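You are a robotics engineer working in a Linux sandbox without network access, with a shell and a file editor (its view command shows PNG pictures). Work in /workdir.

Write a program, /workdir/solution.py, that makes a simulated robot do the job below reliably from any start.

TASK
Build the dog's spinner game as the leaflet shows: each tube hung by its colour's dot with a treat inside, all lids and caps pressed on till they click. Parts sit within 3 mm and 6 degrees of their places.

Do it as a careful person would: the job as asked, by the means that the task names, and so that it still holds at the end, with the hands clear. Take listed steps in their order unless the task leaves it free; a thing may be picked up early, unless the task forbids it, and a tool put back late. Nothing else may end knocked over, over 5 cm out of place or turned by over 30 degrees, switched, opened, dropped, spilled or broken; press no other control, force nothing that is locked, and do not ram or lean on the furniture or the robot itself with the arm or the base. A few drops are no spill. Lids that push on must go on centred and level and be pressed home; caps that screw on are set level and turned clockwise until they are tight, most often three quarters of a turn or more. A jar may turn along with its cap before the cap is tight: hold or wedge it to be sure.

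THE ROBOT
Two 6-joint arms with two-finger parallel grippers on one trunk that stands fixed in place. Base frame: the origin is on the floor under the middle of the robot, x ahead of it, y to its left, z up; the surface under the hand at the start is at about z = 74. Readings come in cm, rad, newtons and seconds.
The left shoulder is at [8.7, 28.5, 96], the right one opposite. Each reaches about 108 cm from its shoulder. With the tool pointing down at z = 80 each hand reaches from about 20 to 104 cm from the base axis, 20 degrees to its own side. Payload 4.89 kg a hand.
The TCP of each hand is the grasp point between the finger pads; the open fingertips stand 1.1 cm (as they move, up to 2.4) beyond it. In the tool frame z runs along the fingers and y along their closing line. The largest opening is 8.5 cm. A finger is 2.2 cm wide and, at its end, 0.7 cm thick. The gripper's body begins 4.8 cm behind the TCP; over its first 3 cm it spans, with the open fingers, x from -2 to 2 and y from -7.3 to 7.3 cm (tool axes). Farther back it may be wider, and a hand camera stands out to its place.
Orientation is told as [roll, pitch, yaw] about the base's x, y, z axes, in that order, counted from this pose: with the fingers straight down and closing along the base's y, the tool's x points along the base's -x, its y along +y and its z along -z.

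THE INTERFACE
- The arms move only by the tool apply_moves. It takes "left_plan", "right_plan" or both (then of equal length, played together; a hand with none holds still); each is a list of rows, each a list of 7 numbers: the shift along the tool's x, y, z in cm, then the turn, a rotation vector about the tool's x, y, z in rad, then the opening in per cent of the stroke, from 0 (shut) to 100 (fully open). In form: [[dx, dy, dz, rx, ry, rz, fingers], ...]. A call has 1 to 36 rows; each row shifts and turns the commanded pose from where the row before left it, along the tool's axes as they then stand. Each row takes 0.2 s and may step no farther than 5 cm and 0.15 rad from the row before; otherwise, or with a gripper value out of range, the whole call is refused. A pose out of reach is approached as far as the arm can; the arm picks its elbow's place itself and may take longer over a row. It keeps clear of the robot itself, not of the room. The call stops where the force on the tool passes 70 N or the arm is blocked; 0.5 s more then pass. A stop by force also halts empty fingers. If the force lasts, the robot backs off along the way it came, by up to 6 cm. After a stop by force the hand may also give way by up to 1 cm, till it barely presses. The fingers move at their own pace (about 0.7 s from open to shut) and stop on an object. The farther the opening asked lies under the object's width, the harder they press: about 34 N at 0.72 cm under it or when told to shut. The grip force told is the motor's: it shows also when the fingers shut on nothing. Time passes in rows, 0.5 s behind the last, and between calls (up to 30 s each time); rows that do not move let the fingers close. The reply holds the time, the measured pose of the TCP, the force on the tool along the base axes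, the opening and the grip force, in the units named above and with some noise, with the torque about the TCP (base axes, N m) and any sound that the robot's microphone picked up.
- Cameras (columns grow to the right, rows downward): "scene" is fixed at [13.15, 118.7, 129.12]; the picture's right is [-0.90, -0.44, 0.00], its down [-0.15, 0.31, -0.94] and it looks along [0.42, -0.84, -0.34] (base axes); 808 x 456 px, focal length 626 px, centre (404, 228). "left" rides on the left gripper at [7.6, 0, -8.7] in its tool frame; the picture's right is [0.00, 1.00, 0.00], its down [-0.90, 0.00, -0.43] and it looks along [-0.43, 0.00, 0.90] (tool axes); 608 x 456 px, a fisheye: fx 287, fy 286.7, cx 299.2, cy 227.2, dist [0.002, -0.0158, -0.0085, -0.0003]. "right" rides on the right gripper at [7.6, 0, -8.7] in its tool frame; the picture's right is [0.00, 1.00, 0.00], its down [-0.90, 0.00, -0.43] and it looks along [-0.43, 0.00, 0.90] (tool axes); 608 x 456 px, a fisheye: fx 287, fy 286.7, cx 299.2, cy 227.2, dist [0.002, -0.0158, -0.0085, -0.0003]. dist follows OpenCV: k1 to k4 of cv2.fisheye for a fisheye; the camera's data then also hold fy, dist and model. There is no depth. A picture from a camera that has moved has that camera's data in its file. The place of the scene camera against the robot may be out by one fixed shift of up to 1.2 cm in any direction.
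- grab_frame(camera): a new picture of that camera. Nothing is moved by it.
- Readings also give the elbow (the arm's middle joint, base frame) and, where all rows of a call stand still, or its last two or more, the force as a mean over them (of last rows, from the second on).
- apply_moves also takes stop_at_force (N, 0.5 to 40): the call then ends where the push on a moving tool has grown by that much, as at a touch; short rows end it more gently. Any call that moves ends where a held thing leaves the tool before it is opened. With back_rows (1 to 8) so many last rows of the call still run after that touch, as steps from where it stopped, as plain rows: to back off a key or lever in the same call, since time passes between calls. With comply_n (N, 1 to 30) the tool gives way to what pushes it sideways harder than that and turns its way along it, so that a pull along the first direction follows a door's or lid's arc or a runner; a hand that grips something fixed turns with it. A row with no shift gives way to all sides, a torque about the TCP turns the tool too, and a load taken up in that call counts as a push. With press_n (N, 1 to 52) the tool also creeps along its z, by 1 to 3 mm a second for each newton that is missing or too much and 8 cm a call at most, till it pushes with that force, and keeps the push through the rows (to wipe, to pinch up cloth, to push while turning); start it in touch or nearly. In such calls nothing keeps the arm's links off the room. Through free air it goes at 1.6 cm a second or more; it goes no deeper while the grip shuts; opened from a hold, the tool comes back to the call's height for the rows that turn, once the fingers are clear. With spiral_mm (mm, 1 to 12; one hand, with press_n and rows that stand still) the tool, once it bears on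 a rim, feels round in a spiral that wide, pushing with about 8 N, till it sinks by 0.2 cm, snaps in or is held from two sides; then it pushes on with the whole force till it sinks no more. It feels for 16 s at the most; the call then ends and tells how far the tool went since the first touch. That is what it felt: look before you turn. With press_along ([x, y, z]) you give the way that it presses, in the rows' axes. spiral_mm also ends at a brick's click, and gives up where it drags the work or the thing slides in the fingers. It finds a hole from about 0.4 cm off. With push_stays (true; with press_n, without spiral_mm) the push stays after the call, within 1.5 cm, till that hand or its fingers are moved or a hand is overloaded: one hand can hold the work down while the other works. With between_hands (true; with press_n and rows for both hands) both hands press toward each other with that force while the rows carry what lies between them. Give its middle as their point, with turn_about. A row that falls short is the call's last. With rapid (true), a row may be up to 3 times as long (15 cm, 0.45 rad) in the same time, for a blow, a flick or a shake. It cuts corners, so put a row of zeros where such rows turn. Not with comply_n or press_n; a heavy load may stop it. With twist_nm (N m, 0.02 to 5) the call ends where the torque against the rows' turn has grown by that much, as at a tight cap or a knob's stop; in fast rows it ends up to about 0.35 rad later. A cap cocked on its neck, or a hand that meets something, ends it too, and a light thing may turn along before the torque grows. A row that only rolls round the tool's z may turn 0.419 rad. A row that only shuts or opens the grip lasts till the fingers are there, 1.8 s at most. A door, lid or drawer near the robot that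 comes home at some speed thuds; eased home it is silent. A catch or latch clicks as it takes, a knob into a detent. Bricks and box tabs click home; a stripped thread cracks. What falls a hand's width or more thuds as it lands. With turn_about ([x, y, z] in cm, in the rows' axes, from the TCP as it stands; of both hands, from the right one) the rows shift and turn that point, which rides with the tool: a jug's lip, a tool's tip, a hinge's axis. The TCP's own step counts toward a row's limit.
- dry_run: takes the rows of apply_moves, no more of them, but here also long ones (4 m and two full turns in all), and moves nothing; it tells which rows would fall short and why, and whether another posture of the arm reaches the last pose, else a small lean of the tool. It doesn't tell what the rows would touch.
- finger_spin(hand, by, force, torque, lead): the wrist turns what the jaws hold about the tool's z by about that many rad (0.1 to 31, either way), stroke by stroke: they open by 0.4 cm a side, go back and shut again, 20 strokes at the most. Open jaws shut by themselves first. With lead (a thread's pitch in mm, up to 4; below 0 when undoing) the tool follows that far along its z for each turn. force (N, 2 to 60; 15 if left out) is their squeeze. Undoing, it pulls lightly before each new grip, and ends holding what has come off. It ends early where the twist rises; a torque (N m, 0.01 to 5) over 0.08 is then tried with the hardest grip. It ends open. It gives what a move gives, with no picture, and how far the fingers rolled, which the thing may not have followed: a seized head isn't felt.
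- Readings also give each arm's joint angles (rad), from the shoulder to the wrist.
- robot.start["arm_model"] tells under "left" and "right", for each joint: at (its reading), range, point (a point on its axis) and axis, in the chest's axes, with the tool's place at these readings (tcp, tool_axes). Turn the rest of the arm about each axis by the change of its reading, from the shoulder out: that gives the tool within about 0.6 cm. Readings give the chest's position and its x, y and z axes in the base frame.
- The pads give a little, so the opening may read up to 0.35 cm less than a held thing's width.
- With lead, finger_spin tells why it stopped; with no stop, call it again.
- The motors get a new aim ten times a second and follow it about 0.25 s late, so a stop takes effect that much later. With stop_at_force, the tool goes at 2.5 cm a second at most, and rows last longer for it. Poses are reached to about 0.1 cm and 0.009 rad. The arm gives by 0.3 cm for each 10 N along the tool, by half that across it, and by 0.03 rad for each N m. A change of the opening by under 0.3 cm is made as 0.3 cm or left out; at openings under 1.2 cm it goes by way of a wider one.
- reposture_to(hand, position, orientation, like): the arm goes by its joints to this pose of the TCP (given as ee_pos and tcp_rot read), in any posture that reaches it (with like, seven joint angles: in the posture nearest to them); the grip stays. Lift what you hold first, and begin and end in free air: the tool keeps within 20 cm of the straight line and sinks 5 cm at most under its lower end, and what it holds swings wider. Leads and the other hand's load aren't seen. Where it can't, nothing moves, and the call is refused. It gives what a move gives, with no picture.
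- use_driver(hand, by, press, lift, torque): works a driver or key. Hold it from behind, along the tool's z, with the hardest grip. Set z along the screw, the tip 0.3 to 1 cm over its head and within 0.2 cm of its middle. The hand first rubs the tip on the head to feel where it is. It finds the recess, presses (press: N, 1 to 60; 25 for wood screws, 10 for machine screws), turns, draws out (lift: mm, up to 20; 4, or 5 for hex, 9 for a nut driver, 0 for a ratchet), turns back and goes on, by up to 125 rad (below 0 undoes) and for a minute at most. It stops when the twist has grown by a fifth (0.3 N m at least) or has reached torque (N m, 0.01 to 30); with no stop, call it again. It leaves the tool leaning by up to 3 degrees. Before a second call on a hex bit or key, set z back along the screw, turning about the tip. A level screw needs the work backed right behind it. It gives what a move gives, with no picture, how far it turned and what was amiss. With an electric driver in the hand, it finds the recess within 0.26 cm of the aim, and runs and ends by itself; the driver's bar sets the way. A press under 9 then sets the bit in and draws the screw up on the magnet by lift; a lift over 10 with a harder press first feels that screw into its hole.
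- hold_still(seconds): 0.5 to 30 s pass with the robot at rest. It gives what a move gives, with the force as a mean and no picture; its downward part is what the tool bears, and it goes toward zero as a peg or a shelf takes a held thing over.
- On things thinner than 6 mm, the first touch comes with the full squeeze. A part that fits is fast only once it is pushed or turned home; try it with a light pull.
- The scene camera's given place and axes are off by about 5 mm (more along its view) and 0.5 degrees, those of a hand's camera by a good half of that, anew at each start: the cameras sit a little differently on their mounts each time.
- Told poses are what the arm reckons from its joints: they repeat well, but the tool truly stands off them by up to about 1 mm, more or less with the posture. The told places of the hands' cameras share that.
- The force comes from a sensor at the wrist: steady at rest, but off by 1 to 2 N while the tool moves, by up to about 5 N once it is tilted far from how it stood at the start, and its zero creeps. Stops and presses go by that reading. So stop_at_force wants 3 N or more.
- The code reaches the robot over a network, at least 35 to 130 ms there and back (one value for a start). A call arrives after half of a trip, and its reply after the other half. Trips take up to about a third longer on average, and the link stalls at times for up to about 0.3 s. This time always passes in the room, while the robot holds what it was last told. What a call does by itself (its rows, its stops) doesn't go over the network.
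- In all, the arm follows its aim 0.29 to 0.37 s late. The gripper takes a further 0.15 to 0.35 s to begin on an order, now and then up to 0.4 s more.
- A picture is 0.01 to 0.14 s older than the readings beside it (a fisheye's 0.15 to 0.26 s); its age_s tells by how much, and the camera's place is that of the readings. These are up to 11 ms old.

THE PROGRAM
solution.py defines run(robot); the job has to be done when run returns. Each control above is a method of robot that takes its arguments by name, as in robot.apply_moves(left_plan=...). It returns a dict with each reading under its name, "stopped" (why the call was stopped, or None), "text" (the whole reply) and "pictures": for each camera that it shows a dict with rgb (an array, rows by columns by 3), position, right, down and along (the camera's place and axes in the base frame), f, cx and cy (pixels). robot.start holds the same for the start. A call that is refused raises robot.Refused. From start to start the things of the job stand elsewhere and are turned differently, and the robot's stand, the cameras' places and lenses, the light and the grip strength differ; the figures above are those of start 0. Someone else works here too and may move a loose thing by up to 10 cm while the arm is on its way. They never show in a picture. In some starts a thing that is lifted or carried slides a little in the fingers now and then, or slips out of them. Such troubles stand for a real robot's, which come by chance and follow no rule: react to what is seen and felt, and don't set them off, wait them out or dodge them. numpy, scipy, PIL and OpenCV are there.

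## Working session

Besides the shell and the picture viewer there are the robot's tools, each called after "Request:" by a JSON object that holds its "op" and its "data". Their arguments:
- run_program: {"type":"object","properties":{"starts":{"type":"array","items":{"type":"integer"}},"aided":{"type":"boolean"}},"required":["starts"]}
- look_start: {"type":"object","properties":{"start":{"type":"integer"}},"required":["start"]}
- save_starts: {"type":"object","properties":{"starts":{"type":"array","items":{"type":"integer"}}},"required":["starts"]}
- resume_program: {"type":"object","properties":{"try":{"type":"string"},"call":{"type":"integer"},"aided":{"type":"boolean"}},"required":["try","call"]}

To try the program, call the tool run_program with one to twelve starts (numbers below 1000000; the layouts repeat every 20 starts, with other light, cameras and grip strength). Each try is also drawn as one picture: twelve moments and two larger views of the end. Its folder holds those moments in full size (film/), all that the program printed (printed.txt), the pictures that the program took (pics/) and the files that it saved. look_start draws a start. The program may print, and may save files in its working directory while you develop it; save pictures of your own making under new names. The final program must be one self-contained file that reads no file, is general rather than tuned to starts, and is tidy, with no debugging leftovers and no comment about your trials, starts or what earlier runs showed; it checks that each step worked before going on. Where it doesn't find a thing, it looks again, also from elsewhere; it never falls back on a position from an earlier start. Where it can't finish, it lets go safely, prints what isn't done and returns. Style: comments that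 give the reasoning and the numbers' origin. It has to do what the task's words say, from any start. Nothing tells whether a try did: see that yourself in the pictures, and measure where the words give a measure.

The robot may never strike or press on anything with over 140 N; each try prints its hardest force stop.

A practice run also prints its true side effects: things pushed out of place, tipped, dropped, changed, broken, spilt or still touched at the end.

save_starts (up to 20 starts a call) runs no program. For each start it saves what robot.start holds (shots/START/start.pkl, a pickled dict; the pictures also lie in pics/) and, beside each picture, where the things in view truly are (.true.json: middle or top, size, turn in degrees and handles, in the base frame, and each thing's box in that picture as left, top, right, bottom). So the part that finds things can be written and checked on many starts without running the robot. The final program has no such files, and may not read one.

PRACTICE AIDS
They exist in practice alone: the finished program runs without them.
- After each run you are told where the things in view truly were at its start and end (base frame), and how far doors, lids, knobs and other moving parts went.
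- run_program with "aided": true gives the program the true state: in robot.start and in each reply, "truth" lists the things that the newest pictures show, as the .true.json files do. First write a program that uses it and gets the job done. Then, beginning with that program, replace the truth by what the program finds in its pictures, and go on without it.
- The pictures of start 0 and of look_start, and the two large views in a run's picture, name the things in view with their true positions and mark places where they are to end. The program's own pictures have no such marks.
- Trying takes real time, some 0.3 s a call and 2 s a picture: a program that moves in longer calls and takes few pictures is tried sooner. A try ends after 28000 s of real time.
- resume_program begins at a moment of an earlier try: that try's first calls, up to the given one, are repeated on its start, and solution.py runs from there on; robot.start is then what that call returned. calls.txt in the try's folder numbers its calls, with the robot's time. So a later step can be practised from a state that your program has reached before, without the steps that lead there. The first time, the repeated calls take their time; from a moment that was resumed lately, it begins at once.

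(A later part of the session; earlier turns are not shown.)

```bash
cd /workdir && cat src/f_job.py
```

```text
# ---------------------------------------------------------------------------- the job

TABLE = 74.0  # as the task gives it; each arm measures it anew on the board
SURVEY_HEIGHT = 31.0  # over the table: the fingertips pass 3 cm over the card stands
FOUND = 0.5  # the share of its outline that a part must show where it is thought to be
TOUCH = 4.0  # stop_at_force wants 3 N or more
STIFFNESS = 17.0  # N for each cm that the aim lies beyond a touch: the arm and the pads give


class Job:
    def __init__(self, robot):
        self.arms = [Arm(robot, 'right'), Arm(robot, 'left')]
        self.table = TABLE
        self.board = None
        self.dots = None  # the colours of the three places for tubes
        self.parts = []
        self.clutter = np.zeros((len(XS), len(YS)), bool)
        self.wall = XS[-1]

    # ---- what is where

    def things(self, *but):
        """The shapes and poses of the board and all parts but these."""
        things = [(part.shape, part.pose) for part in self.parts if part not in but]
        return things + ([(SHAPES['board'], self.board)] if self.board is not None and 'board' not in but else [])

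    def room(self, *but):
        return Room(self.things(*but, *[arm.load for arm in self.arms]), self.clutter, self.wall, self.table)

    def loose(self, kind=None):
        return [part for part in self.parts if part.place is None and kind in (None, part.kind)]

    def fitted(self, kind, place):
        return next((part for part in self.parts if part.kind == kind and part.place == place), None)

    def open_places(self, kind):
        return [place for place in range(COUNTS[kind]) if not self.fitted(kind, place)]

    def mates(self, kind, place):
        """The fitted parts that take this one."""
        if kind == 'tube':
            return [self.fitted('post', place), self.fitted('post', place + 1)]
        return [] if kind == 'post' else [self.fitted('post' if kind == 'cap' else 'tube', place)]

    def home(self, kind, place):
        """The pose in which a part belongs, from where its mates were last seen. For a treat, the
        one from which it is dropped: its middle just over the tube's mouth."""
        mates = self.mates(kind, place)
        if kind == 'post':
            at = carry(self.board, (SLOT_X[place], 0, SLOT_FLOOR))
        elif kind == 'tube':
            at = np.mean([carry(post.pose, (0, 0, FORK_FLOOR + PIN_RADIUS - PIN_Z)) for post in mates], 0)
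            at[:2] = np.mean([carry(post.pose, (0, 0, POST_TOP - 1))[:2] for post in mates], 0)
        else:
            height = {'treat': TUBE_TOP - 0.15, 'lid': TUBE_TOP - SKIRT, 'cap': POST_TOP - SKIRT}[kind]
            at = carry(mates[0].pose, (0, 0, height))
            at[:2] = carry(mates[0].pose, (0, 0, mates[0].shape.high[2]))[:2]
        return level(at, np.arctan2(self.board[1, 0], self.board[0, 0]))

    def shift_board(self, T):
        """Takes a new measure of the board; what is fitted to it goes along."""
        for part in self.parts:
            if part.place is not None:
                part.pose = T @ inverse(self.board) @ part.pose
        self.board = T

    # ---- moving about

    def ceiling(self):
        """A height over all parts, also over a post that someone has set down elsewhere."""
        tops = [carry(part.pose, part.shape.corners)[:, 2].max() for part in self.parts if part.place is not None]
        return max(tops + [self.table + POST_TOP]) + 1.3

    def aloft(self, T, carried=None):
        """The pose straight over T in which the hand, and the points that it carries, are at the ceiling."""
        points = hand_points(4.0) if carried is None else np.vstack([hand_points(4.0), carried])
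        return raised(T, max(0, self.ceiling() - carry(T, points)[:, 2].min()))

    def carried(self, arm):
        return carry(arm.load_pose, arm.load.shape.corners) if arm.load else np.zeros((0, 3))

    def parking(self, arm):
        return tool_pose((48, 48 * arm.side, self.table + SURVEY_HEIGHT), 0)

    def travel(self, arm, goal, opening=None):
        """Straight up, over everything to the goal and straight down to it. The other arm makes way."""
        for other in self.arms:
            if other is not arm and np.linalg.norm(other.aim[:3, 3] - self.parking(other)[:3, 3]) > 3:
                self.route(other, self.parking(other))
        self.route(arm, goal, opening)

    def route(self, arm, goal, opening=None):
        room, carried = self.room(), self.carried(arm)
        points = np.vstack([hand_points(round(max(arm.opening(), opening or 0), 1)), carried])
        start, end = self.aloft(arm.aim, carried), self.aloft(goal, carried)
        best = None
        # Where the hand would swing into a stand or out of reach, it turns nearer to the robot.
        for back, up in itertools.product((0, 8, 16, 24), (0, 3)):
            turns = [pose((-back, 0, up)) @ T for T in (start, end)] if back or up else []
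            corners = [start] + turns + [end]
            poses = [T for a, b in zip(corners, corners[1:]) for T in arm.between(a, b, 2.0)]
            worth = min(min(room.clearance(carry(T, points)), 3) * (arm.slack(T) > -0.5) for T in poses)
            if best is None or worth > best[0]:
                best = worth, corners
            if worth == 3:
                break
        if not best[0]:
            raise Setback(f'the {arm.name} arm has no free way')
        if start[2, 3] > arm.aim[2, 3] + 0.5:
            arm.go(start)
        arm.go(*best[1][1:], *([goal] if end[2, 3] > goal[2, 3] else []), opening=opening)

    # ---- looking over the table

    def survey_views(self):
        """Each camera takes six pictures of its half; the farthest row leans to see the stands."""
        views = []
        for arm in self.arms:
            for x, y, lean in ((48, 42, 0), (64, 42, 0), (78, 42, 12), (78, 13, 12), (64, 13, 0), (48, 13, 0)):
                self.travel(arm, tool_pose((x, y * arm.side, self.table + SURVEY_HEIGHT), 0, lean * DEG), STROKE)
                views.append(arm.look())
            arm.cast = table_tint(views[-6:], self.table)
        return views

    def find_board(self, survey):
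        shape, tried = SHAPES['board'], []
        for T in survey.candidates('board', BROWN, np.eye(4), survey.table_top(), 2):
            views = sorted(survey.views, key=lambda view: np.linalg.norm(view.camera()[:3, 3] - T[:3, 3]))[:6]
            for half_turn in (0, np.pi):
                found, support = fit(shape, T @ level((0, 0, 0), half_turn), views, (1, 1, 0.5, 0, 0, 0.05))
                # The outline fits both ways round; the dots lie along one side only.
                dots = carry(found, [(x, DOT_Y, BOARD_TOP) for x in DOT_X])
                seen = np.array([sample(survey.classes[view], view.project(dots)[None])[0] for view in views])
                dots = max(itertools.permutations((RED, YELLOW, BLUE)), key=lambda order: (seen == order).sum())
                tried.append((np.nan_to_num(support) + (seen == dots).mean(), found, dots))
        if not tried or max(entry[0] for entry in tried) < 0.6:
            raise Setback('the board is not to be seen')
        _, found, self.dots = max(tried, key=lambda entry: entry[0])
        if self.board is not None:
            self.shift_board(found)
        self.board = found

    def calibrate_cameras(self):
        """Four close views of the board, turned and leant, show where each camera really sits."""
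        for arm in self.arms[::-1]:
            views = []
            x, y = min(self.board[0, 3] - 2, 76), self.board[1, 3] + 3 * arm.side
            for back, yaw, lean in ((0, -75, 0), (0, 75, 0), (2, 0, -15), (2, 0, 28)):
                self.travel(arm, tool_pose((x - back, y, self.table + 17), yaw * DEG, lean * DEG))
                views.append(arm.look())
            for _ in range(3):
                self.board, support = calibrate(arm, views, self.board, ())
            if not support > FOUND:
                arm.mount = np.zeros(6)
                self.board = None
                raise Setback('the board was not where it had been seen')
            self.table += (self.board[2, 3] - TABLE) / 4

    def find_parts(self, survey):
        """Finds the parts that are still loose, the tall ones first: they hide the others."""
        self.parts = [part for part in self.parts if part.place is not None]
        area = survey.table_top() & (XS < self.wall)[:, None]
        cells = grid(XS, YS)

        def covered(things, margin):
            mask = np.zeros(len(cells), bool)
            for shape, T in things:
                outline = ConvexHull(carry(T, shape.corners)[:, :2]).equations
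                near = np.linalg.norm(cells - T[:2, 3], axis=1) < 2 * shape.radius + margin
                mask[near] |= (cells[near] @ outline[:, :2].T + outline[:, 2]).max(1) < margin
            return mask.reshape(area.shape)

        wanted = [('tube', self.dots[place], 1) for place in self.open_places('tube')]
        wanted += [(kind, COLOURS[kind], len(self.open_places(kind))) for kind in ('post', 'cap', 'lid', 'treat')]
        for kind, colour, count in wanted:
            if not count:
                continue
            others = self.things()
            tried = [survey.judge(kind, colour, T, others)
                     for T in survey.candidates(kind, colour, np.eye(4), area & ~covered(others, 0.6), count + 3)]
            found = []
            for T, grade in sorted(tried, key=lambda entry: -entry[1]):
                if grade > 0.42 and len(found) < count and all(np.linalg.norm((T - U)[:2, 3]) > 1.8 for U in found):
                    found.append(T)
            self.parts += [Part(kind, colour, T) for T in found]
        self.clutter = survey.clutter() & ~covered(self.things(), 2.5)

    def look_over_table(self):
        first = self.board is None
        views = self.survey_views()
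        survey = Survey(views, self.table)
        self.find_board(survey)
        self.wall = survey.wall(self.board)
        if first:
            self.calibrate_cameras()
            survey = Survey(views, self.table)
        self.find_parts(survey)

    # ---- choosing what to do

    def strain(self, arm, T, carried, room, *openings):
        """The cost of taking this pose from above: infinite if out of reach or in the way of something."""
        slack = min(arm.slack(T), arm.slack(self.aloft(T, carried)))
        if slack < 0.5 or T[1, 3] * arm.side < -28:  # farther across is the other arm's side
            return np.inf
        return CRAMPED[room.hand_clearance(T, *openings)] + 0.4 * max(0, 3 - slack)

    def grips(self, part, leans=LEANS):
        room, grips = self.room(part), []
        for arm, (closing, width), lean in itertools.product(self.arms, part.closing_lines(), leans):
            T = gripping_pose(part, closing, width, lean, self.table)
            carried = carry(inverse(T) @ part.pose, part.shape.corners)
            # An upright hand sees and presses best; one that leans its camera up sees least.
            cost = abs(lean) / (10 * DEG) * (1 if lean > 0 else 1.4) + 0.1 * abs(wrap(yaw_and_lean(T)[0]))
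            cost += 1.5 * (part.kind == 'post' and width > 2) + 0.01 * max(0, -T[1, 3] * arm.side)
            for k, gap in enumerate(GAPS):
                strain = self.strain(arm, T, carried, room, width, width + 2 * gap)
                if strain < np.inf:
                    grips.append(Grip(arm, part, T, width, width + 2 * gap, cost + strain + 3 * k))
                if strain <= CRAMPED[2]:
                    break
        return sorted(grips, key=lambda grip: grip.cost)

    def best_plan(self, grips, home, place, room, closings):
        """The cheapest plan that takes one of the grips to `home`, or None.

        closings are the directions in which the fingers may close there; none means any.
        """
        best = None
        for grip in grips:
            if best and grip.cost >= best.cost:
                break
            part = grip.part
            in_hand = inverse(grip.tool) @ part.pose
            if part.kind in ROUND:
                goals = [turned_to_closing(home, in_hand, sign * line) for line in closings for sign in (1, -1)]
            else:
                goals = [home, home @ level((0, 0, 0), np.pi)]
            for goal in goals:
                T = goal @ inverse(in_hand)
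                if max(abs(T[:3, 1] @ line) for line in closings) < 0.95:
                    continue
                cost = grip.cost + 0.1 * abs(yaw_and_lean(T)[0]) + self.strain(
                    grip.arm, T, carry(in_hand, part.shape.corners), room, grip.width, grip.width + 2 * RELEASE_GAP)
                if cost < (best.cost if best else np.inf):
                    best = Plan(grip, goal, place, cost)
        return best

    def direct_plan(self, kind, place, grips):
        # A lid that is held from front and back keeps its tube from tipping on the pins under the push.
        lengthwise, crosswise = self.board[:3, 0], self.board[:3, 1]
        closings = [lengthwise, crosswise] if kind in ('post', 'treat') else [crosswise]
        grips = [grip for grip in grips if kind != 'tube' or grip.part.colour == self.dots[place]]
        room = self.room(*self.mates(kind, place))
        return self.best_plan(grips, self.home(kind, place), place, room, closings)

    def free_spots(self, part):
        """Open spots on the table, the nearest first. Between the parts there is table for sure."""
        room = self.room(part)
        known = np.vstack([carry(T, shape.corners)[:, :2] for shape, T in self.things()])
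        outline = ConvexHull(known).equations
        spots = grid(np.arange(40, 84, 2.0), np.arange(-40, 41, 2.0))
        spots = spots[(spots @ outline[:, :2].T + outline[:, 2]).max(1) < -2.5]
        free = ndimage.distance_transform_edt(room.heights[0] < 0.1)[room.cells(spots, room.heights.shape[1:])] * FINE
        worth = np.minimum(free, 7) - 0.05 * np.linalg.norm(spots - part.pose[:2, 3], axis=1)
        chosen = []
        for k in np.argsort(-worth):
            if free[k] > 4.5 and len(chosen) < 8 and all(np.linalg.norm(spots[k] - spot) > 9 for spot in chosen):
                chosen.append(spots[k])
        return chosen

    def detour_plan(self, part, place, grips):
        """A plan to set the part down where, and turned so that, it can be taken to its place."""
        room, was, best = self.room(part), part.pose, None
        lines = [np.array([np.cos(a), np.sin(a), 0]) for a in np.arange(0, 180, 30) * DEG]
        for spot, yaw in itertools.product(self.free_spots(part), [0] if part.kind in ROUND else (0, 45, 90, 135)):
            plan = self.best_plan(grips, level((*spot, self.table), yaw * DEG), None, room, lines)
            if plan:
                part.pose = plan.goal
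                onward = self.direct_plan(part.kind, place, self.grips(part))
                part.pose = was
                if onward and (best is None or plan.cost + 2 * onward.cost < best[0]):
                    best = plan.cost + 2 * onward.cost, plan
                if best and best[0] < plan.grip.cost + 4:
                    break

    def next_plan(self, kind):
        """The hardest place goes first, while there is the widest choice of parts for it."""
        grips = sorted((grip for part in self.loose(kind) for grip in self.grips(part)), key=lambda grip: grip.cost)
        places = self.open_places(kind)
        plans = [plan for plan in (self.direct_plan(kind, place, grips) for place in places) if plan]
        if plans:
            easy = [plan for plan in plans if plan.grip.cost < min(other.grip.cost for other in plans) + 4]
            return max(easy, key=lambda plan: plan.cost)
        for part in dict.fromkeys(grip.part for grip in grips):
            place = self.dots.index(part.colour) if kind == 'tube' else places[0]
            plan = self.detour_plan(part, place, [grip for grip in grips if grip.part is part])
            if plan:
                return plan
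        raise Setback(f'no {kind} is seen where it can be taken')

    # ---- taking a part

    def measure(self, part, view, spread, about=None):
        """Fits the part to a new picture. Gives whether it is there."""
        about = level(carry(part.pose, part.shape.centre), 0) if about is None else about
        T, support = fit(part.shape, part.pose, [view], spread, self.things(part), about)
        if support > FOUND:
            part.pose = T
        return support > FOUND

    def check_neighbours(self, part, view):
        """Whatever stands near the part must still be where the plan reckons with it."""
        for other in self.loose():
            if other is not part and np.linalg.norm((other.pose - part.pose)[:2, 3]) < 16:
                others = self.things(other)
                if view.shows(carry(other.pose, PROBES[other.kind][0]), others).mean() > 0.7:
                    turn = 0.05 * (other.kind not in ROUND)
                    if fit(other.shape, other.pose, [view], (0.4, 0.4, 0, 0, 0, turn), others)[1] < 0.35:
                        raise Setback(f'a {other.kind} has been moved')

    def pick(self, grip):
        arm, part = grip.arm, grip.part
        in_hand = inverse(grip.tool) @ part.pose
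        lean = yaw_and_lean(grip.tool)[1]
        turn = 0 if part.kind in ROUND and abs(part.pose[2, 2]) > 0.9 else 0.1

        def aimed():
            closing = (part.pose @ inverse(in_hand))[:3, 1]
            return gripping_pose(part, closing, grip.width, lean, self.table)

        self.travel(arm, self.aloft(grip.tool), grip.opening)
        view = arm.look()
        if not self.measure(part, view, (0.6, 0.6, 0, 0, 0, turn)):
            raise Setback(f'the {part.kind} is not where it was')
        self.check_neighbours(part, view)
        if arm.move(self.aloft(aimed()), aimed(), touch=TOUCH + 1):
            raise Setback(f'the fingers met something on the way to the {part.kind}')
        if not self.measure(part, arm.look(), (0.3, 0.3, 0.05, 0, 0, turn / 2)):
            raise Setback(f'the {part.kind} is not between the fingers')
        miss = inverse(arm.measured()) @ aimed()
        if np.linalg.norm(miss[:2, 3]) > 0.15 or abs(miss[1, 0]) > 0.03:
            arm.move(aimed(), touch=TOUCH + 1)
        # A treat dents from 7 N on. Asking for 2.5 mm under its width squeezes it with about 4 N.
        arm.move(opening=grip.width - 0.27 if part.kind == 'treat' else 0)
        arm.load, arm.load_pose = part, inverse(arm.measured()) @ part.pose
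        self.check_load(arm, grip.width, arm.look())

    def check_load(self, arm, width, view):
        """Makes sure that the part is in the fingers, and measures how it sits there."""
        part = arm.load
        part.pose = view.tool @ arm.load_pose
        if abs(arm.opening() - width) < 0.4 and arm.squeeze() > 1:
            # Between the pads a part can slide along the tool's x and z and turn about its y.
            about = pose(part.grip_point())
            about[:3, :3] = view.tool[:3, :3]
            tilt = 0 if part.kind == 'treat' else 1
            for slide, turn in ((0.15, 0.015), (1.0, 0.15)):
                if self.measure(part, view, (slide, 0.15, slide, 0.01 * tilt, turn * tilt, 0.02 * tilt), about):
                    arm.load_pose = inverse(view.tool) @ part.pose
                    return
        raise Setback(f'the {part.kind} is not in the fingers')

    def release(self, arm, width):
        arm.load.pose = arm.measured() @ arm.load_pose
        arm.move(opening=width + 2 * RELEASE_GAP)
        arm.load = None

    # ---- putting it in its place

    def measure_board(self, view):
        T, support = fit(SHAPES['board'], self.board, [view], (0.4, 0.4, 0.15, 0.004, 0.004, 0.02), self.things('board'))
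        if not support > FOUND:
            raise Setback('the board is not where it was')
        self.shift_board(T)

    def measure_fitted(self, part, view):
        """A post may lean by 2 degrees in its slot; a tube swings on its pins."""
        if part.kind == 'post':
            return self.measure(part, view, (0.02, 0.02, 0.03, 0.02, 0.02, 0.01), part.pose @ pose((0, 0, 0.8)))
        return self.measure(part, view, (0.1, 0.1, 0.05, 0.08, 0.01, 0.01), part.pose @ pose((0, 0, PIN_Z)))

    def tool_for(self, arm, goal):
        """The tool's pose that brings the load to the goal, with the closing line level."""
        T = goal @ inverse(arm.load_pose)
        T = tool_pose(T[:3, 3], *yaw_and_lean(T))
        end = (0, 0, PIN_Z if arm.load.kind == 'tube' else 0)  # the end that has to go in
        return pose(carry(goal, end) - carry(T @ arm.load_pose, end)) @ T

    def lookout(self, arm, over, mates):
        """A pose at or near `over` from which the camera sees the mates' tops past the load."""
        if len(mates) != 1:
            return over
        rim = carry(mates[0].pose, circle(2.1, mates[0].shape.high[2], 12))
        yaw = yaw_and_lean(over)[0]
        for back in (0, 2, 4, 6):
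            T = pose(back * np.array([np.cos(yaw), np.sin(yaw), 0])) @ raised(over, 3)
            to_load = inverse(T @ arm.load_pose)
            if arm.slack(T) < 0:
                break
            over = raised(T, -3)
            if arm.load.shape.hides(carry(to_load, rim), carry(to_load @ T, CAMERA), 0.1).mean() < 0.3:
                break
        return raised(over, 3) if arm.slack(raised(over, 3)) > 0 else over

    def install(self, plan):
        grip, place = plan.grip, plan.place
        arm, part, kind = grip.arm, grip.part, grip.part.kind
        mates = self.mates(kind, place)
        turned = inverse(self.home(kind, place))[:3, :3] @ plan.goal[:3, :3]

        def seated():
            goal = self.home(kind, place)
            goal[:3, :3] = goal[:3, :3] @ turned
            return self.tool_for(arm, goal)

        def look(*what):
            view = arm.look()
            self.check_load(arm, grip.width, view)
            self.measure_board(view)
            for mate in what:
                self.measure_fitted(mate, view)

        # How far over its seat a part first meets its mate: the slot's depth, the hubs' way down
        # the posts, the skirt.
        entry = {'post': BOARD_TOP - SLOT_FLOOR, 'tube': 2.5, 'treat': 0, 'lid': SKIRT, 'cap': SKIRT}[kind]
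        for attempt in range(5):
            self.travel(arm, self.lookout(arm, self.aloft(seated(), self.carried(arm)), mates))
            look(*mates)
            over = self.aloft(seated(), self.carried(arm))
            if arm.move(over, raised(seated(), entry + 1.0), touch=TOUCH + 1):
                raise Setback(f'the {kind} met something on its way down')
            look(*(mates if kind == 'tube' else ()))
            if kind == 'treat':
                arm.move(seated(), touch=TOUCH)
                break
            arm.move(raised(seated(), entry + 0.6), raised(seated(), -0.5), touch=TOUCH)
            if (arm.measured() - seated())[2, 3] > 0.45 and kind in ('post', 'cap'):
                arm.feel_in()
            if (arm.measured() - seated())[2, 3] < 0.45:
                break
            arm.move(raised(seated(), entry + 1.0))
        else:
            raise Setback(f'the {kind} does not go in')
        clicked = kind in ('lid', 'cap') and self.press(arm, 30)
        self.release(arm, grip.width)
        part.place = place
        if kind == 'treat':
            part.pose = mates[0].pose @ pose((0, 0, 0.3))
        if kind in ('lid', 'cap') and not clicked:
            self.press_home(arm, part)

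    def press(self, arm, most):
        """Pushes straight down from a touch, harder step by step, until it clicks or `most` N are reached."""
        start, zero, clicked = arm.aim, arm.force()[2] - 2, 'snap' in arm.heard
        depth = 0.0
        while not clicked and depth < most / STIFFNESS + 0.3 and arm.force()[2] - zero < most:
            depth += 0.4
            arm.move(raised(start, -depth), step=0.2)
            clicked = 'snap' in arm.heard
        # The arm springs back by what the force had bent it; the fingers open only once it has.
        arm.move(raised(arm.aim, max(0, arm.force()[2] - zero - 2) / STIFFNESS))
        return clicked

    def press_home(self, arm, part):
        """Presses a lid or cap with the fingertips, which bear more than the grip's friction."""
        opening = 2.8  # the tips stand on a lid's ring, to both sides of the pins
        top = carry(part.pose, (0, 0, part.shape.high[2]))
        room, options = self.room(part, *self.mates(part.kind, part.place)), []
        for presser, sign, lean in itertools.product(self.arms, (1, -1), (0, 8 * DEG, -8 * DEG)):
            closing = sign * self.board[:3, 1]
            T = tool_pose(top, np.arctan2(-closing[0], closing[1]), lean) @ pose((0, 0, -fingertip(opening)))
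            options.append((self.strain(presser, T, None, room, opening) + 40 * abs(lean) + (presser is not arm), presser, T))
        cost, arm, T = min(options, key=lambda option: option[0])
        if cost == np.inf:
            raise Setback(f'the {part.kind} is out of reach for a press')
        self.travel(arm, raised(self.aloft(T), 2), opening)
        self.measure_board(arm.look())
        T = pose(carry(part.pose, (0, 0, part.shape.high[2])) - top) @ T
        arm.move(raised(T, 1.0), raised(T, -0.6), touch=TOUCH)
        return self.press(arm, 52)

    def set_down(self, arm, goal, width):
        """Puts the load on the table."""
        self.travel(arm, self.aloft(self.tool_for(arm, goal), self.carried(arm)))
        self.check_load(arm, width, arm.look())
        T = self.tool_for(arm, goal)
        arm.move(self.aloft(T, self.carried(arm)), raised(T, -0.2 * (arm.load.kind != 'treat')), touch=TOUCH)
        self.release(arm, width)

    # ---- the whole

    def free_hands(self):
        for arm in self.arms:
            if arm.load:
                arm.move(opening=min(STROKE, arm.opening() + 2))
                arm.load = None

    def build(self):
        for arm in self.arms:
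            arm.go(raised(arm.aim, max(0, self.table + SURVEY_HEIGHT - arm.aim[2, 3])))
        known = False
        for _ in range(3):
            try:
                if not known:
                    self.look_over_table()
                for kind in STAGES:
                    while self.open_places(kind):
                        plan = self.next_plan(kind)
                        self.pick(plan.grip)
                        if plan.place is None:
                            self.set_down(plan.grip.arm, plan.goal, plan.grip.width)
                        else:
                            self.install(plan)
                return
            except Setback as why:
                print('Setback:', why)
                self.free_hands()


def run(robot):
    job = Job(robot)
    job.build()
    for arm in job.arms:
        job.route(arm, job.parking(arm))
    missing = [f'{len(job.open_places(kind))} {kind}s' for kind in STAGES if job.open_places(kind)]
    print('Not done: ' + ', '.join(missing) if missing else 'Done.')
```

```bash
cd /workdir && cat dev/debug.py dev/load.py dev/replay.py dev/build.py dev/tl.py dev/t5.py dev/t8.py
```

```text
# ======================= development hooks (not part of the final file)
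import pickle, re, time, traceback
np.set_printoptions(precision=2, suppress=True, linewidth=200)
_LOG, _TR, _S = [], [], {'truth': None}
_NAMES = {'post': 'forked post', 'lid': 'tube lid', 'cap': 'post cap', 'treat': 'treat ball', 'tube': ' tube', 'board': 'spinner board'}
def _tr(*a): _TR.append(f'[{len(_LOG)}] ' + ' '.join(str(x) for x in a))
def _dump():
    pickle.dump(_LOG, open('calls.pkl', 'wb')); open('trace.txt', 'w').write('\n'.join(_TR) + '\n')
class _Logged:
    def __init__(s, r):
        s.r = r; s.start = r.start; s.Refused = r.Refused
        pickle.dump({k: v for k, v in r.start.items() if k != 'pictures'}, open('start0.pkl', 'wb'))
    def __getattr__(s, name):
        def call(**kw):
            r = getattr(s.r, name)(**kw); d = {k: v for k, v in r.items() if k not in ('pictures', 'text')}
            if r.get('pictures'): d['pictures'] = {c: {k: v for k, v in p.items() if k != 'rgb'} for c, p in r['pictures'].items()}
            _LOG.append((name, kw, d)); _S['text'] = r.get('text')
            if name == 'grab_frame': _S['truth'] = r.get('truth')
            return r
        return call
def _err(kind, T):
    c = carry(T, SHAPES[kind].centre); s = f'at {c} tilt {np.degrees(angle_between(T[:3, 2], np.array([0, 0, 1.]))):.1f}'
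    m = [t for t in _S['truth'] or [] if t['name'].endswith(_NAMES[kind]) and np.linalg.norm(c - t['centre']) < 2.5]
    if m:
        t = min(m, key=lambda t: np.linalg.norm(c - t['centre']))
        s += f" | err {c - t['centre']} tt {t['tilt']}" + ('' if kind in ROUND else f" yaw {(np.degrees(np.arctan2(T[1, 0], T[0, 0])) - t['yaw'] + 90) % 180 - 90:.1f}")
    return s
def _wrap(cls, name, after=None, before=None):
    if not hasattr(cls, name): return
    f = getattr(cls, name)
    def g(*a, **k):
        if before: before(*a, **k)
        r = f(*a, **k)
        if after: after(r, *a, **k)
        return r
    setattr(cls, name, g)
_fit = fit
def fit(*a, **k):
    r = _fit(*a, **k); _S['fit'] = r; _S.setdefault('fits', []).append((len(_LOG), a, k, r)) if _S.get('keep') else 0; return r
def _moved(r, arm, *goals, **k):
    m = arm.measured(); miss = inverse(goals[-1] if goals else arm.aim) @ m
    _LOG[-1][2]['aim'] = goals[-1] if goals else arm.aim
    if k.get('touch') or r or arm.heard or k.get('step', 4) < 1 or not goals:
        _tr('   move', arm.name[0], 'z', round(m[2, 3], 2), 'miss', miss[:3, 3], 'F', arm.force(), 'op', arm.opening(), arm.squeeze(), arm.heard, (r or '')[:75].replace('the force on the tool changed by', 'TOUCH') if r and 'changed by' not in r else 'TOUCH' if r else '')
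_wrap(Arm, 'move', _moved)
_wrap(Arm, 'feel_in', lambda r, a: _tr('   SPIRAL', a.aim[:3, 3], a.heard, re.findall(r'first touch: (.*)', _S['text']), (a.readings['stopped'] or '')[30:90]))
_wrap(Job, 'measure', lambda r, j, p, *a, **k: _tr('   measure', p.kind, round(float(_S['fit'][1]), 2), _err(p.kind, _S['fit'][0])))
_wrap(Job, 'measure_board', lambda r, j, v: _tr('   board', round(float(_S['fit'][1]), 2), _err('board', j.board)))
_wrap(Job, 'check_load', lambda r, j, arm, *a, **k: _tr('   load', carry(arm.load_pose, arm.load.shape.centre), np.degrees(arm.load_pose[:2, 2])))
_wrap(Job, 'pick', before=lambda j, g: _tr('PICK', g.part.kind, g.arm.name, g.part.pose[:3, 3], 'yaw/lean', np.degrees(yaw_and_lean(g.tool)).round(), 'w', g.width, g.opening, 'cost', round(g.cost, 1)))
_wrap(Job, 'install', before=lambda j, p: _tr('INSTALL', p.grip.part.kind, p.place), after=lambda r, *a: _dump())
_wrap(Job, 'set_down', before=lambda j, a, g, *r: _tr('SET DOWN', g[:3, 3]))
_wrap(Job, 'press_home', before=lambda j, *a: _tr('PRESS HOME'))
_wrap(Job, 'look_over_table', lambda r, j, *a: _tr('SURVEY table', round(j.table, 2), 'wall', round(j.wall, 1), [a.mount for a in j.arms], [(p.kind, p.pose[:2, 3].round().astype(int).tolist(), round(p.pose[2, 2])) for p in j.loose()]))
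_wrap(Job, 'calibrate_cameras', lambda r, j: pickle.dump({a.name: (a.mount, a.cast) for a in j.arms}, open('mounts.pkl', 'wb')))
_sb = Setback.__init__
Setback.__init__ = lambda s, *a: (_tr('SETBACK', *a), _sb(s, *a))[1]
_run = run
def run(robot):
    t = time.process_time()
    try: _run(_Logged(robot))
    except Exception: _tr('CRASH', traceback.format_exc()); print(traceback.format_exc()[-400:])
    _tr('END cpu', round(time.process_time() - t)); _dump()
import glob,pickle,sys,time
src=''.join(open(f).read() for f in sorted(glob.glob('/workdir/src/*.py')))
exec(compile(src,'solution','exec'),globals())
np.set_printoptions(precision=3,suppress=True,linewidth=170)
sys.path.insert(0,'/workdir/dev')
from mont import montage
class FakeArm:
    def __init__(s,name): s.name=name; s.mount=np.zeros(6); s.last=None; s.balance=None
    def measured(s):
        T=pose(s.last[s.name+'_ee_pos']); T[:3,:3]=Rotation.from_euler('xyz',s.last[s.name+'_tcp_rot']).as_matrix()@DOWN; return T
    def opening(s): return s.last[s.name+'_opening']
def load(run,arms=None):
    L=pickle.load(open(f'/workdir/runs/{run}/log.pkl','rb')); arms=arms or {h:FakeArm(h) for h in('left','right')}; V=[]
    for l in L:
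        if 'pic' not in l or l['cam']=='scene': continue
        a=arms[l['cam']]; a.last=l['last']; v=View(l['pic'],a); v.tag=l['tag']; v.truth=l['reply'].get('truth'); V.append(v)
    return V,arms
def draw(view,items,others=(),half=None,scale=3,size=None):
    """crop around first item with outline dots"""
    sh,T=items[0]; uv=view.project(carry(T,sh.corners)); c=(uv.min(0)+uv.max(0))/2; half=half or (uv.max(0)-uv.min(0)).max()/2+10
    if size: scale=size/2/half
    n=int(2*half*scale); M=np.array([[scale,0,n/2-scale*c[0]],[0,scale,n/2-scale*c[1]]])
    im=cv2.warpAffine(view.rgb[:,:,::-1].copy(),M,(n,n),flags=cv2.INTER_CUBIC)
    for sh,T in items:
        P,_=sh.outline(carry(inverse(T),view.camera()[:3,3])); P=carry(T,P); ok=view.shows(P,others)
        for q in view.project(P[ok])@M[:,:2].T+M[:,2]: cv2.circle(im,(int(q[0]*16),int(q[1]*16)),14,(255,0,255),-1,cv2.LINE_AA,4)
    return im
"""Offline access to a run: views[n] for the call index n (1-based as in trace) with truth."""
import sys,glob,pickle,os,re
sys.path.insert(0,'/workdir/dev')
from load import *
def replay(run):
    d=f'/workdir/runs/{run}'; L=pickle.load(open(d+'/calls.pkl','rb')); last=pickle.load(open(d+'/start0.pkl','rb'))
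    files=sorted(glob.glob(d+'/pics/*.png'),key=lambda f:int(os.path.basename(f).split('_')[0]))
    files=[f for f in files if not os.path.basename(f).startswith('000_')]
    arms={h:FakeArm(h) for h in('left','right')}; V={}; k=0
    tr=open(d+'/trace.txt').read()
    m=re.findall(r'SURVEY.*?\[array\(\[(.*?)\]\), array\(\[(.*?)\]\)\]',tr)
    if m:
        for h,s in zip(('right','left'),m[0]): arms[h].mount=np.array(eval('['+s+']'))
    if os.path.exists(d+'/mounts.pkl'):
        for h,(mo,ca) in pickle.load(open(d+'/mounts.pkl','rb')).items(): arms[h].mount=mo; arms[h].cast=ca
    for n,(name,kw,r) in enumerate(L,1):
        if name=='grab_frame':
            c=kw['camera']; f=files[k]; k+=1; assert c in f,(f,c)
            if c=='scene': continue
            p=dict(r['pictures'][c]); p['rgb']=cv2.imread(f)[:,:,::-1]; arms[c].last=last
            v=View(p,arms[c]); v.truth=r.get('truth'); v.file=f; v.n=n; V[n]=v
        elif 'left_ee_pos' in r: last=r
    return V,arms,L
if __name__=='__main__':
    V,_,_=replay(sys.argv[1]); ims=[]
    for n in map(int,sys.argv[4:]):
        n=min(V,key=lambda k:abs(k-n)); im=V[n].rgb[:,:,::-1].copy(); cv2.putText(im,str(n),(4,20),0,.7,(0,255,255),2); ims.append(im)
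    montage(ims,int(sys.argv[2]),'/workdir/v/m.png',float(sys.argv[3]))
import glob,sys
s=''.join(open(f).read() for f in sorted(glob.glob('/workdir/src/*.py')))
if sys.argv[1:]!=['final']: s+=open('/workdir/dev/debug.py').read()+''.join(open(f).read() for f in sys.argv[1:])
compile(s,'solution.py','exec'); open('/workdir/solution.py','w').write(s); print(s.count('\n'),'lines')
import pickle,sys,numpy as np
L=pickle.load(open(f'/workdir/runs/{sys.argv[1]}/calls.pkl','rb')); keys=sys.argv[2].split(','); prev=None
for n in range(int(sys.argv[3]),int(sys.argv[4])+1):
    name,kw,r=L[n-1]
    s=' '.join(f"{t['name'][:3]}{t['name'][-3:]}{t['centre']}{t['tilt']}/{t['yaw']:.0f}".replace(' ','') for t in r.get('truth') or [] if any(k in t['name'] for k in keys) and (t['centre'][2]>78 or len(sys.argv)>5))
    if s!=prev or r.get('heard'): print(n,r.get('t'),r.get('heard') or '',s)
    prev=s
from load import *
LAY=pickle.load(open('layouts.pkl','rb'))
def yawof(T): return np.degrees(np.arctan2(T[1,0],T[0,0]))
for st in map(int,sys.argv[1:]):
    t0=time.time(); V,arms=load(f'009_start{st}'); S=[v for v in V if v.tag=='survey']
    for a in arms.values(): a.cast=table_tint([v for v in S if v.arm is a],74)
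    sv=Survey(S,74); top=sv.table_top(); B=sv.candidates('board',BROWN,np.eye(4),top,1)[0]
    tb=[t for t in LAY[st] if t['n']=='board'][0]
    res=[]
    for fl in (0,np.pi):
        res.append(fit(SHAPES['board'],B@level((0,0,0),fl),[v for v in S if v.shows(B[None,:3,3],())[0]],(1,1,.6,0,0,.05)))
    B2,s=max(res,key=lambda r:r[1])
    0 and print(st,'cast',[a.cast for a in arms.values()],'B',B[:2,3]-tb['centre'][:2],B2[:3,3]-[*tb['centre'][:2],74],round(yawof(B2)-tb['yaw'],1),[round(r[1],2) for r in res])
    for a in arms.values():
        T=B2
        for k in range(3): T,s=calibrate(a,[v for v in V if v.tag=='board' and v.arm is a],T,())
        0 and print('   ',a.name,a.mount,T[:3,3]-[*tb['centre'][:2],74],round(s,2))
    sv=Survey(S,74); others=[(SHAPES['board'],T)]; out=''
    for kind,col,n,nm in [('tube',RED,1,'red'),('tube',YELLOW,1,'yellow'),('tube',BLUE,1,'blue'),('post',BROWN,4,'post'),('cap',GREEN,4,'cap'),('lid',WHITE,3,'lid'),('treat',BROWN,3,'treat')]:
        area=top.copy()
        for sh,To in others:
            for so in sh.solids[:1]: area&=(so.distance(carry(inverse(To),grid(XS,YS,[74.5])))>.8).reshape(area.shape)
        R=[sv.judge(kind,col,T,others) for T in sv.candidates(kind,col,np.eye(4),area,n+5)]
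        out+=f' {nm}:'
        for T,g in R:
            m=[t for t in LAY[st] if t['n']==nm and np.linalg.norm(T[:2,3]-t['centre'][:2])<1]
            if m: out+=f" {g:.2f}*{np.linalg.norm(T[:2,3]-m[0]['centre'][:2]):.1f}"+(f"/{(yawof(T)-m[0]['yaw']+90)%180-90:.0f}" if kind not in ROUND else '')
            elif g>.33: out+=f' {g:.2f}'+(f'@{T[0,3]:.0f},{T[1,3]:.0f}' if g<.52 else '')
        others+=[(SHAPES[kind],T) for T,g in sorted(R,key=lambda r:-r[1])[:n]]
    xs=XS[top.any(1)]
    print(st,out,'| wall',round(sv.wall(B2),1),'front',round(xs[0],1),'t',round(time.time()-t0))
from load import *
LAY=pickle.load(open('layouts.pkl','rb'))
class Rb: start=pickle.load(open('/workdir/shots/0/start.pkl','rb'))
COL={'red':RED,'yellow':YELLOW,'blue':BLUE}
WALL={1:89.6,2:84.4,3:94.4,5:89.6,8:89.6,9:79.2,11:84.4,12:99.6,14:99.6,16:89.6,18:79.6,19:84.4}
def world(i):
    j=Job(Rb); j.dots=(RED,YELLOW,BLUE)
    for t in LAY[i]:
        T=level((*t['centre'][:2],74),t['yaw']*DEG)
        if t['n']=='board': j.board=T
        elif t['n'] in COL: j.parts.append(Part('tube',COL[t['n']],T))
        else: j.parts.append(Part(t['n'],COLOURS[t['n']],T))
    j.wall=WALL.get(i,max(max(p.pose[0,3] for p in j.parts)+6,j.board[0,3]+15)); return j
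def dry(j):
    out=''
    for kind in STAGES:
        out+=' '+kind+':'
        n=0
        while j.open_places(kind) and j.loose(kind) and n<9:
            n+=1
            try: p=j.next_plan(kind)
            except Setback as e: return out+' FAIL '+str(e)
            g=p.grip; out+=f" {g.arm.name[0]}{'T' if p.place is None else p.place}"+(f"/{yaw_and_lean(g.tool)[1]/DEG:.0f}" if abs(yaw_and_lean(g.tool)[1])>.01 else '')+('w' if kind=='post' and g.width>2 else '')+(f'({p.cost:.0f})' if p.cost>2.5 else '')
            g.part.pose=p.goal; g.part.place=p.place
            if kind=='treat' and p.place is not None: g.part.pose=raised(p.goal,-8)
    return out
if __name__=='__main__':
    for i in map(int,sys.argv[1:]):
        t=time.time(); print(i,dry(world(i)),round(time.time()-t))
```

```bash
cd /workdir && cat dev/rig2.py; ls runs; ls runs/023_start24 | head; grep -n "" runs/023_start24/trace.txt | sed -n 60,140p | cut -c1-230
```

```text
# ======================= rig for resume 027_start24 call 85
def _near(arm, name, p):
    m = [t for t in arm.readings.get('truth') or [] if t['name'].endswith(name)]
    t = min(m, key=lambda t: np.linalg.norm(np.array(t['centre']) - p), default=None)
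    return t if t and np.linalg.norm(np.array(t['centre']) - p) < 4 else None
def _press(R, T, **k):
    R.move(raised(T, 1.5), raised(T, -0.5), touch=4)
    if (R.measured() - T)[2, 3] > 0.55: return None
    start, depth, F = R.aim, 0, R.force()
    while 'snap' not in R.heard and depth < 2.3:
        depth += 0.4; F = R.force(); R.move(raised(start, -depth), step=0.2)
    ok = 'snap' in R.heard
    G = R.force()
    R.move(raised(R.aim, max(0, R.force()[2] - 2) / STIFFNESS))
    return ok, F, G
def _rig(robot, samples):
    R, L = Arm(robot, 'right'), Arm(robot, 'left'); R.asked = 0; rng = np.random.default_rng(1)
    S = np.array([61.2, 9.9, 76.65]); R.look(); R.move()
    hold = lambda p, back: tool_pose((p[0], p[1], S[2] + 2.9), np.pi / 2, -70 * DEG) @ pose((0, 0, -0.3 - back))
    def get(): return _near(R, ' tube', S + [0, 0, 4.6]), _near(R, 'lid', R.aim[:3, 3])
    def turn_to(rel):
        while True:
            t, l = get(); need = wrap((rel - l['yaw'] + t['yaw']) * DEG); yaw = yaw_and_lean(R.aim)[0]
            if abs(wrap(yaw + need - np.pi / 2)) < 32 * DEG: return yaw + need
            # set the lid loosely on the tube, turn the open hand back, take it again
            sg = np.sign(need); R.move(tool_pose(R.aim[:3, 3], np.pi / 2 + sg * 30 * DEG)); t, l = get()
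            d = np.array(t['centre']) - l['centre']; T = pose(d + [0, 0, 4.3]) @ R.aim
            R.move(raised(T, 1.5), raised(T, -0.5), touch=4); R.move(opening=6.4); P = R.aim
            R.move(tool_pose(P[:3, 3], np.pi / 2 - sg * 30 * DEG)); R.move(opening=0); R.move(raised(R.aim, 3))
    for k in samples:
        yaw = turn_to(k['rel']); lean = k.get('lean', 0)
        R.move(tool_pose(R.aim[:3, 3], yaw, lean * DEG))
        for attempt in range(6):
            t, l = get()
            d = np.array(t['centre']) - l['centre']; off = rng.uniform(-1, 1, 2) * 0.03 * attempt + k.get('off', 0)
            T = pose(d + [*off, 4.3]) @ R.aim
            res = k.get('press', _press)(R, T, **k)
            if res: break
            R.move(raised(T, 2))
        else: print('never went on'); return
        if not res[0]: print('no snap', res[1]); return
        t, l = get()
        info = f"{(l['yaw'] - t['yaw']) % 360:.0f}" + k.get('tag', ''); _tr('SAMPLE', info, attempt, off, lean, res[1:])
        R.move(opening=6.4); P = tool_pose((*l['centre'][:2], R.aim[2, 3]), np.pi / 2); R.move(P); boom = R.heard and 'open'
        for n in range(k.get('nudges', 5)):
            if boom: break
            R.move(P @ pose((0, 0.95, 0)), P @ pose((0, -0.95, 0)), P, step=0.25)
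            if R.heard: boom = f'{n} {R.heard}'
        t, l = get()
        if not boom and (not t or t['tilt'] > 5): boom = 'gone'
        print(info + (' BOOM ' + boom + '\n' if boom else ''), end=' '); _tr('RESULT', boom); _dump()
        if boom: return
        c = np.array(t['centre']); T = tool_pose((c[0], c[1], l['centre'][2] + 1.5), np.pi / 2)
        R.move(T)
        if abs(t["yaw"] - 90) > 5: R.move(opening=0); R.move(raised(T, 0.3)); R.move(tool_pose(R.aim[:3, 3], (180 - t["yaw"]) * DEG)); R.move(raised(R.aim, -0.3)); R.move(opening=6.4); R.move(T)
        L.move(hold(c, 3), hold(c, 0)); L.move(opening=0); R.move(opening=0)
        R.move(raised(T, 3.5), step=0.3); pop = R.heard; F = R.force()
        if np.linalg.norm(c[:2] - S[:2]) > 0.4: L.move(hold(S, 0)); R.move(pose([*(S - c)[:2], 0]) @ R.aim); c = S
        L.move(opening=7); L.move(hold(c, 7))
        if 'pop' not in pop: print('no pop', pop, F, R.opening()); return
def _run(robot): _rig(robot, SAMPLES)
002_start14
003_start0
004_start0
005_start0
006_start0
007_start0
008_start0
009_start1
009_start11
009_start12
009_start14
009_start16
009_start18
009_start19
009_start2
009_start3
009_start5
009_start8
009_start9
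010_start20
010_start21
010_start23
011_start20
012_start20
013_start20
014_start20
015_start20
016_start20
017_start20
018_start20
019_start20
020_start20
021_start20
022_start21
023_start22
023_start24
023_start25
023_start26
023_start27
023_start28
023_start29
023_start30
023_start31
023_start32
023_start33
023_start34
024_start20
025_start20
026_start22
026_start24
027_start22
027_start24
027_start30
027_start31
028_start24
029_start24
030_start24
calls.pkl
calls.txt
film
film.png
mounts.pkl
pics
printed.txt
solution.py
start0.pkl
trace.txt
60:[95]    move r z 83.62 miss [-0.04 -0.05  0.06] F [ 0.2   0.32 -0.05] op 1.78 28.9  
61:[96]    measure post 0.89 at [ 49.59 -32.45  79.62] tilt 0.4 | err [ 0.09 -0.05  0.02] tt 0 yaw 0.4
62:[96]    load [ 0.01 -0.01  4.  ] [-0.15 -0.41]
63:[96] INSTALL post 3
64:[99]    measure post 0.81 at [61.18 -1.93 93.12] tilt 0.6 | err [ 0.08 -0.03  0.02] tt 0 yaw 0.3
65:[99]    load [-0.08 -0.02  3.97] [ 0.19 -0.37]
66:[99]    board 0.95 at [61.13  9.82 75.4 ] tilt 0.2 | err [-0.07 -0.08  0.1 ] tt 0 yaw 0.3
67:[100]    move r z 87.3 miss [-0.04 -0.04 -0.04] F [ 0.29  0.5  -0.83] op 1.78 28.6  
68:[101]    measure post 0.85 at [61.05 -1.93 83.28] tilt 0.5 | err [ 0.15 -0.03 -0.02] tt 1 yaw 0.1
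69:[101]    load [-0.13  0.01  4.02] [ 0.27 -0.39]
70:[101]    board 0.97 at [61.18  9.88 75.39] tilt 0.2 | err [-0.02 -0.02  0.09] tt 0 yaw 0.2
71:[102]    move r z 86.05 miss [-0.1  -0.03 -1.85] F [ 0.4  0.7 -1.4] op 1.78 29.1  TOUCH
72:[103]    SPIRAL [60.72 -1.83 84.58]  ['[-0.27, 0.06, -0.02]'] 
73:[104]    move r z 84.57 miss [ 0.01 -0.02  0.01] F [ 0.22  0.52 -0.42] op 2.8 0.1  
74:[104] PICK tube right [ 70.23 -12.88  74.04] yaw/lean [58.  0.] w 4.2 6.2 cost 0.1
75:[107]    measure tube 0.82 at [ 70.18 -12.85  78.64] tilt 0.0 | err [-0.02 -0.05  0.04] tt 0 yaw -0.3
76:[108]    move r z 81.76 miss [-0.09 -0.05  0.03] F [ 0.23  0.33 -0.36] op 6.19 0.0  
77:[109]    measure tube 0.71 at [ 70.25 -12.78  78.67] tilt 0.0 | err [0.05 0.02 0.07] tt 0 yaw -0.4
78:[110]    move r z 81.78 miss [-0.09 -0.06  0.01] F [ 0.2   0.2  -0.28] op 4.2 28.8  
79:[111]    measure tube 0.71 at [ 70.28 -12.82  78.69] tilt 0.1 | err [-0.02 -0.02  0.09] tt 0 yaw -0.4
80:[111]    load [ 0.03 -0.03  3.09] [-0.42  0.32]
81:[111] INSTALL tube 1
82:[114]    measure tube 0.71 at [61.35 10.   92.22] tilt 0.6 | err [-0.05 -0.    0.12] tt 1 yaw 0.4
83:[114]    load [ 0.07 -0.02  3.11] [-0.43  0.28]
84:[114]    board 0.98 at [61.13  9.73 75.36] tilt 0.2 | err [ 0.03 -0.07  0.06] tt 0 yaw -0.0
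85:[114]    measure post nan at [61.52 13.78 80.58] tilt 0.6 | err [ 0.32  0.08 -0.02] tt 0 yaw -0.4
86:[114]    measure post 0.55 at [61.15  5.93 80.6 ] tilt 1.7 | err [0.15 0.03 0.  ] tt 0 yaw 0.0
87:[115]    move r z 89.68 miss [ 0.01  0.02 -0.08] F [ 0.14  0.33 -0.75] op 4.2 28.8  
88:[116]    measure tube 0.68 at [61.22  9.92 86.57] tilt 0.5 | err [0.02 0.02 0.07] tt 1 yaw 0.3
89:[116]    load [0.03 0.02 3.11] [-0.55  0.25]
90:[116]    board 0.97 at [61.13  9.74 75.37] tilt 0.2 | err [ 0.03 -0.06  0.07] tt 0 yaw -0.0
91:[116]    measure post nan at [61.51 13.79 80.58] tilt 0.6 | err [ 0.31  0.09 -0.02] tt 0 yaw -0.4
92:[116]    measure post 0.51 at [61.16  5.93 80.61] tilt 1.6 | err [0.16 0.03 0.01] tt 0 yaw 0.1
93:[117]    move r z 86.2 miss [ 0.03  0.06 -0.6 ] F [-0.2  0.3  0.2] op 4.2 28.7  TOUCH
94:[118]    move r z 86.2 miss [ 0. -0.  0.] F [ 0.28  0.41 -0.22] op 5.21 0.1  
95:[118] PICK tube right [ 45.74 -15.25  74.04] yaw/lean [48.  0.] w 4.2 6.2 cost 0.1
96:[121]    measure tube 0.78 at [ 45.76 -15.24  78.64] tilt 0.0 | err [-0.04 -0.04  0.04] tt 0 yaw -0.4
97:[122]    move r z 81.78 miss [-0.04 -0.03  0.01] F [ 0.33  0.46 -0.55] op 6.19 0.1  
98:[123]    measure tube 0.75 at [ 45.78 -15.16  78.65] tilt 0.0 | err [-0.02  0.04  0.05] tt 0 yaw -0.5
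99:[124]    move r z 81.8 miss [-0.04 -0.03 -0.01] F [ 0.26  0.43 -0.47] op 4.2 28.7  
100:[125]    measure tube 0.69 at [ 45.82 -15.23  78.66] tilt 0.2 | err [ 0.02 -0.03  0.06] tt 0 yaw -0.3
101:[125]    load [-0.01  0.    3.14] [-0.23 -0.21]
102:[125] INSTALL tube 2
103:[128]    measure tube 0.65 at [60.91  1.97 93.6 ] tilt 0.2 | err [ 0.01 -0.03  0.1 ] tt 0 yaw -0.1
104:[128]    load [ 0.01 -0.01  3.14] [-0.19 -0.27]
105:[128]    board 0.98 at [61.14  9.7  75.38] tilt 0.2 | err [ 0.04 -0.1   0.08] tt 0 yaw -0.0
106:[128]    measure post nan at [61.18  5.89 80.62] tilt 1.6 | err [ 0.18 -0.01  0.02] tt 0 yaw 0.1
107:[128]    measure post 0.63 at [60.84 -1.94 80.55] tilt 1.2 | err [-0.16 -0.04 -0.05] tt 0 yaw -0.1
108:[129]    move r z 89.63 miss [-0.01 -0.06 -0.  ] F [ 0.28  0.64 -0.69] op 4.2 28.9  
109:[130]    measure tube 0.62 at [61.06  2.05 86.51] tilt 0.3 | err [-0.04  0.05  0.11] tt 0 yaw 0.0
110:[130]    load [-0.01 -0.01  3.13] [-0.13 -0.35]
111:[130]    board 1.0 at [61.16  9.73 75.38] tilt 0.2 | err [ 0.06 -0.07  0.08] tt 0 yaw -0.0
112:[130]    measure post nan at [61.19  5.92 80.63] tilt 1.6 | err [0.19 0.02 0.03] tt 0 yaw 0.0
113:[130]    measure post 0.53 at [60.86 -1.91 80.57] tilt 1.3 | err [-0.14 -0.01 -0.03] tt 0 yaw -0.1
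114:[131]    move r z 86.19 miss [-0.   -0.03 -0.57] F [0.1 0.5 0.6] op 4.2 28.7  TOUCH
115:[132]    move r z 86.19 miss [ 0.    0.01 -0.  ] F [ 0.24  0.4  -0.05] op 5.21 0.0  
116:[132] PICK tube right [ 55.55 -15.61  74.04] yaw/lean [7. 0.] w 4.2 6.2 cost 0.0
117:[135]    measure tube 0.77 at [ 55.52 -15.56  78.64] tilt 0.0 | err [ 0.02 -0.06  0.04] tt 0 yaw 0.6
118:[136]    move r z 81.76 miss [-0.03 -0.    0.03] F [ 0.51  0.44 -0.24] op 6.19 0.1  
119:[137]    measure tube 0.75 at [ 55.58 -15.52  78.62] tilt 0.0 | err [ 0.08 -0.02  0.02] tt 0 yaw -0.1
120:[138]    move r z 81.78 miss [-0.03 -0.    0.01] F [ 0.48  0.37 -0.13] op 4.2 29.1  
121:[139]    measure tube 0.73 at [ 55.57 -15.58  78.62] tilt 0.2 | err [0.07 0.02 0.02] tt 0 yaw -0.2
122:[139]    load [-0.03 -0.02  3.16] [-0.04  0.03]
123:[139] INSTALL tube 0
124:[142]    measure tube 0.71 at [61.51 17.61 93.67] tilt 0.2 | err [0.01 0.01 0.07] tt 0 yaw -0.2
125:[142]    load [-0.01  0.01  3.17] [ 0.06 -0.05]
126:[142]    board 0.98 at [61.13  9.73 75.35] tilt 0.2 | err [ 0.03 -0.07  0.05] tt 0 yaw -0.0
127:[142]    measure post nan at [61.59 21.52 80.56] tilt 0.8 | err [ 0.29  0.02 -0.04] tt 0 yaw 0.2
128:[142]    measure post 0.37 at [61.38 13.69 80.56] tilt 1.7 | err [ 0.18 -0.01 -0.04] tt 0 yaw -0.3
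129:[143]    move r z 89.65 miss [ 0.05 -0.04 -0.02] F [ 0.48  0.61 -0.72] op 4.2 29.0  
130:[144]    measure tube 0.65 at [61.53 17.65 86.5 ] tilt 0.3 | err [ 0.03  0.05 -0.  ] tt 0 yaw -0.1
131:[144]    load [-0.03  0.02  3.15] [ 0.25 -0.16]
132:[144]    board 0.99 at [61.13  9.74 75.37] tilt 0.2 | err [ 0.03 -0.06  0.07] tt 0 yaw -0.0
133:[144]    measure post nan at [61.58 21.53 80.58] tilt 0.8 | err [ 0.28  0.03 -0.02] tt 0 yaw 0.2
134:[144]    measure post 0.42 at [61.37 13.7  80.58] tilt 1.8 | err [ 0.17  0.   -0.02] tt 0 yaw -0.4
135:[145]    move r z 86.21 miss [ 0.04  0.01 -0.58] F [-0.5  0.  -0.2] op 4.2 29.5  TOUCH
136:[146]    move r z 86.21 miss [0.   0.01 0.  ] F [ 0.05  0.29 -0.37] op 5.21 0.1  
137:[146] PICK treat left [49.44 15.44 74.04] yaw/lean [-0.  0.] w 2.2 4.2 cost 0.0
138:[150]    measure treat 1.0 at [49.51 15.48 75.14] tilt 0.0 | err [ 0.21 -0.02  0.04] tt 0
139:[151]    move l z 76.98 miss [-0.05 -0.03 -0.11] F [-0.07  0.6   0.39] op 4.17 0.2  
140:[152]    measure treat 1.0 at [49.55 15.53 75.14] tilt 0.0 | err [0.25 0.03 0.04] tt 0
```

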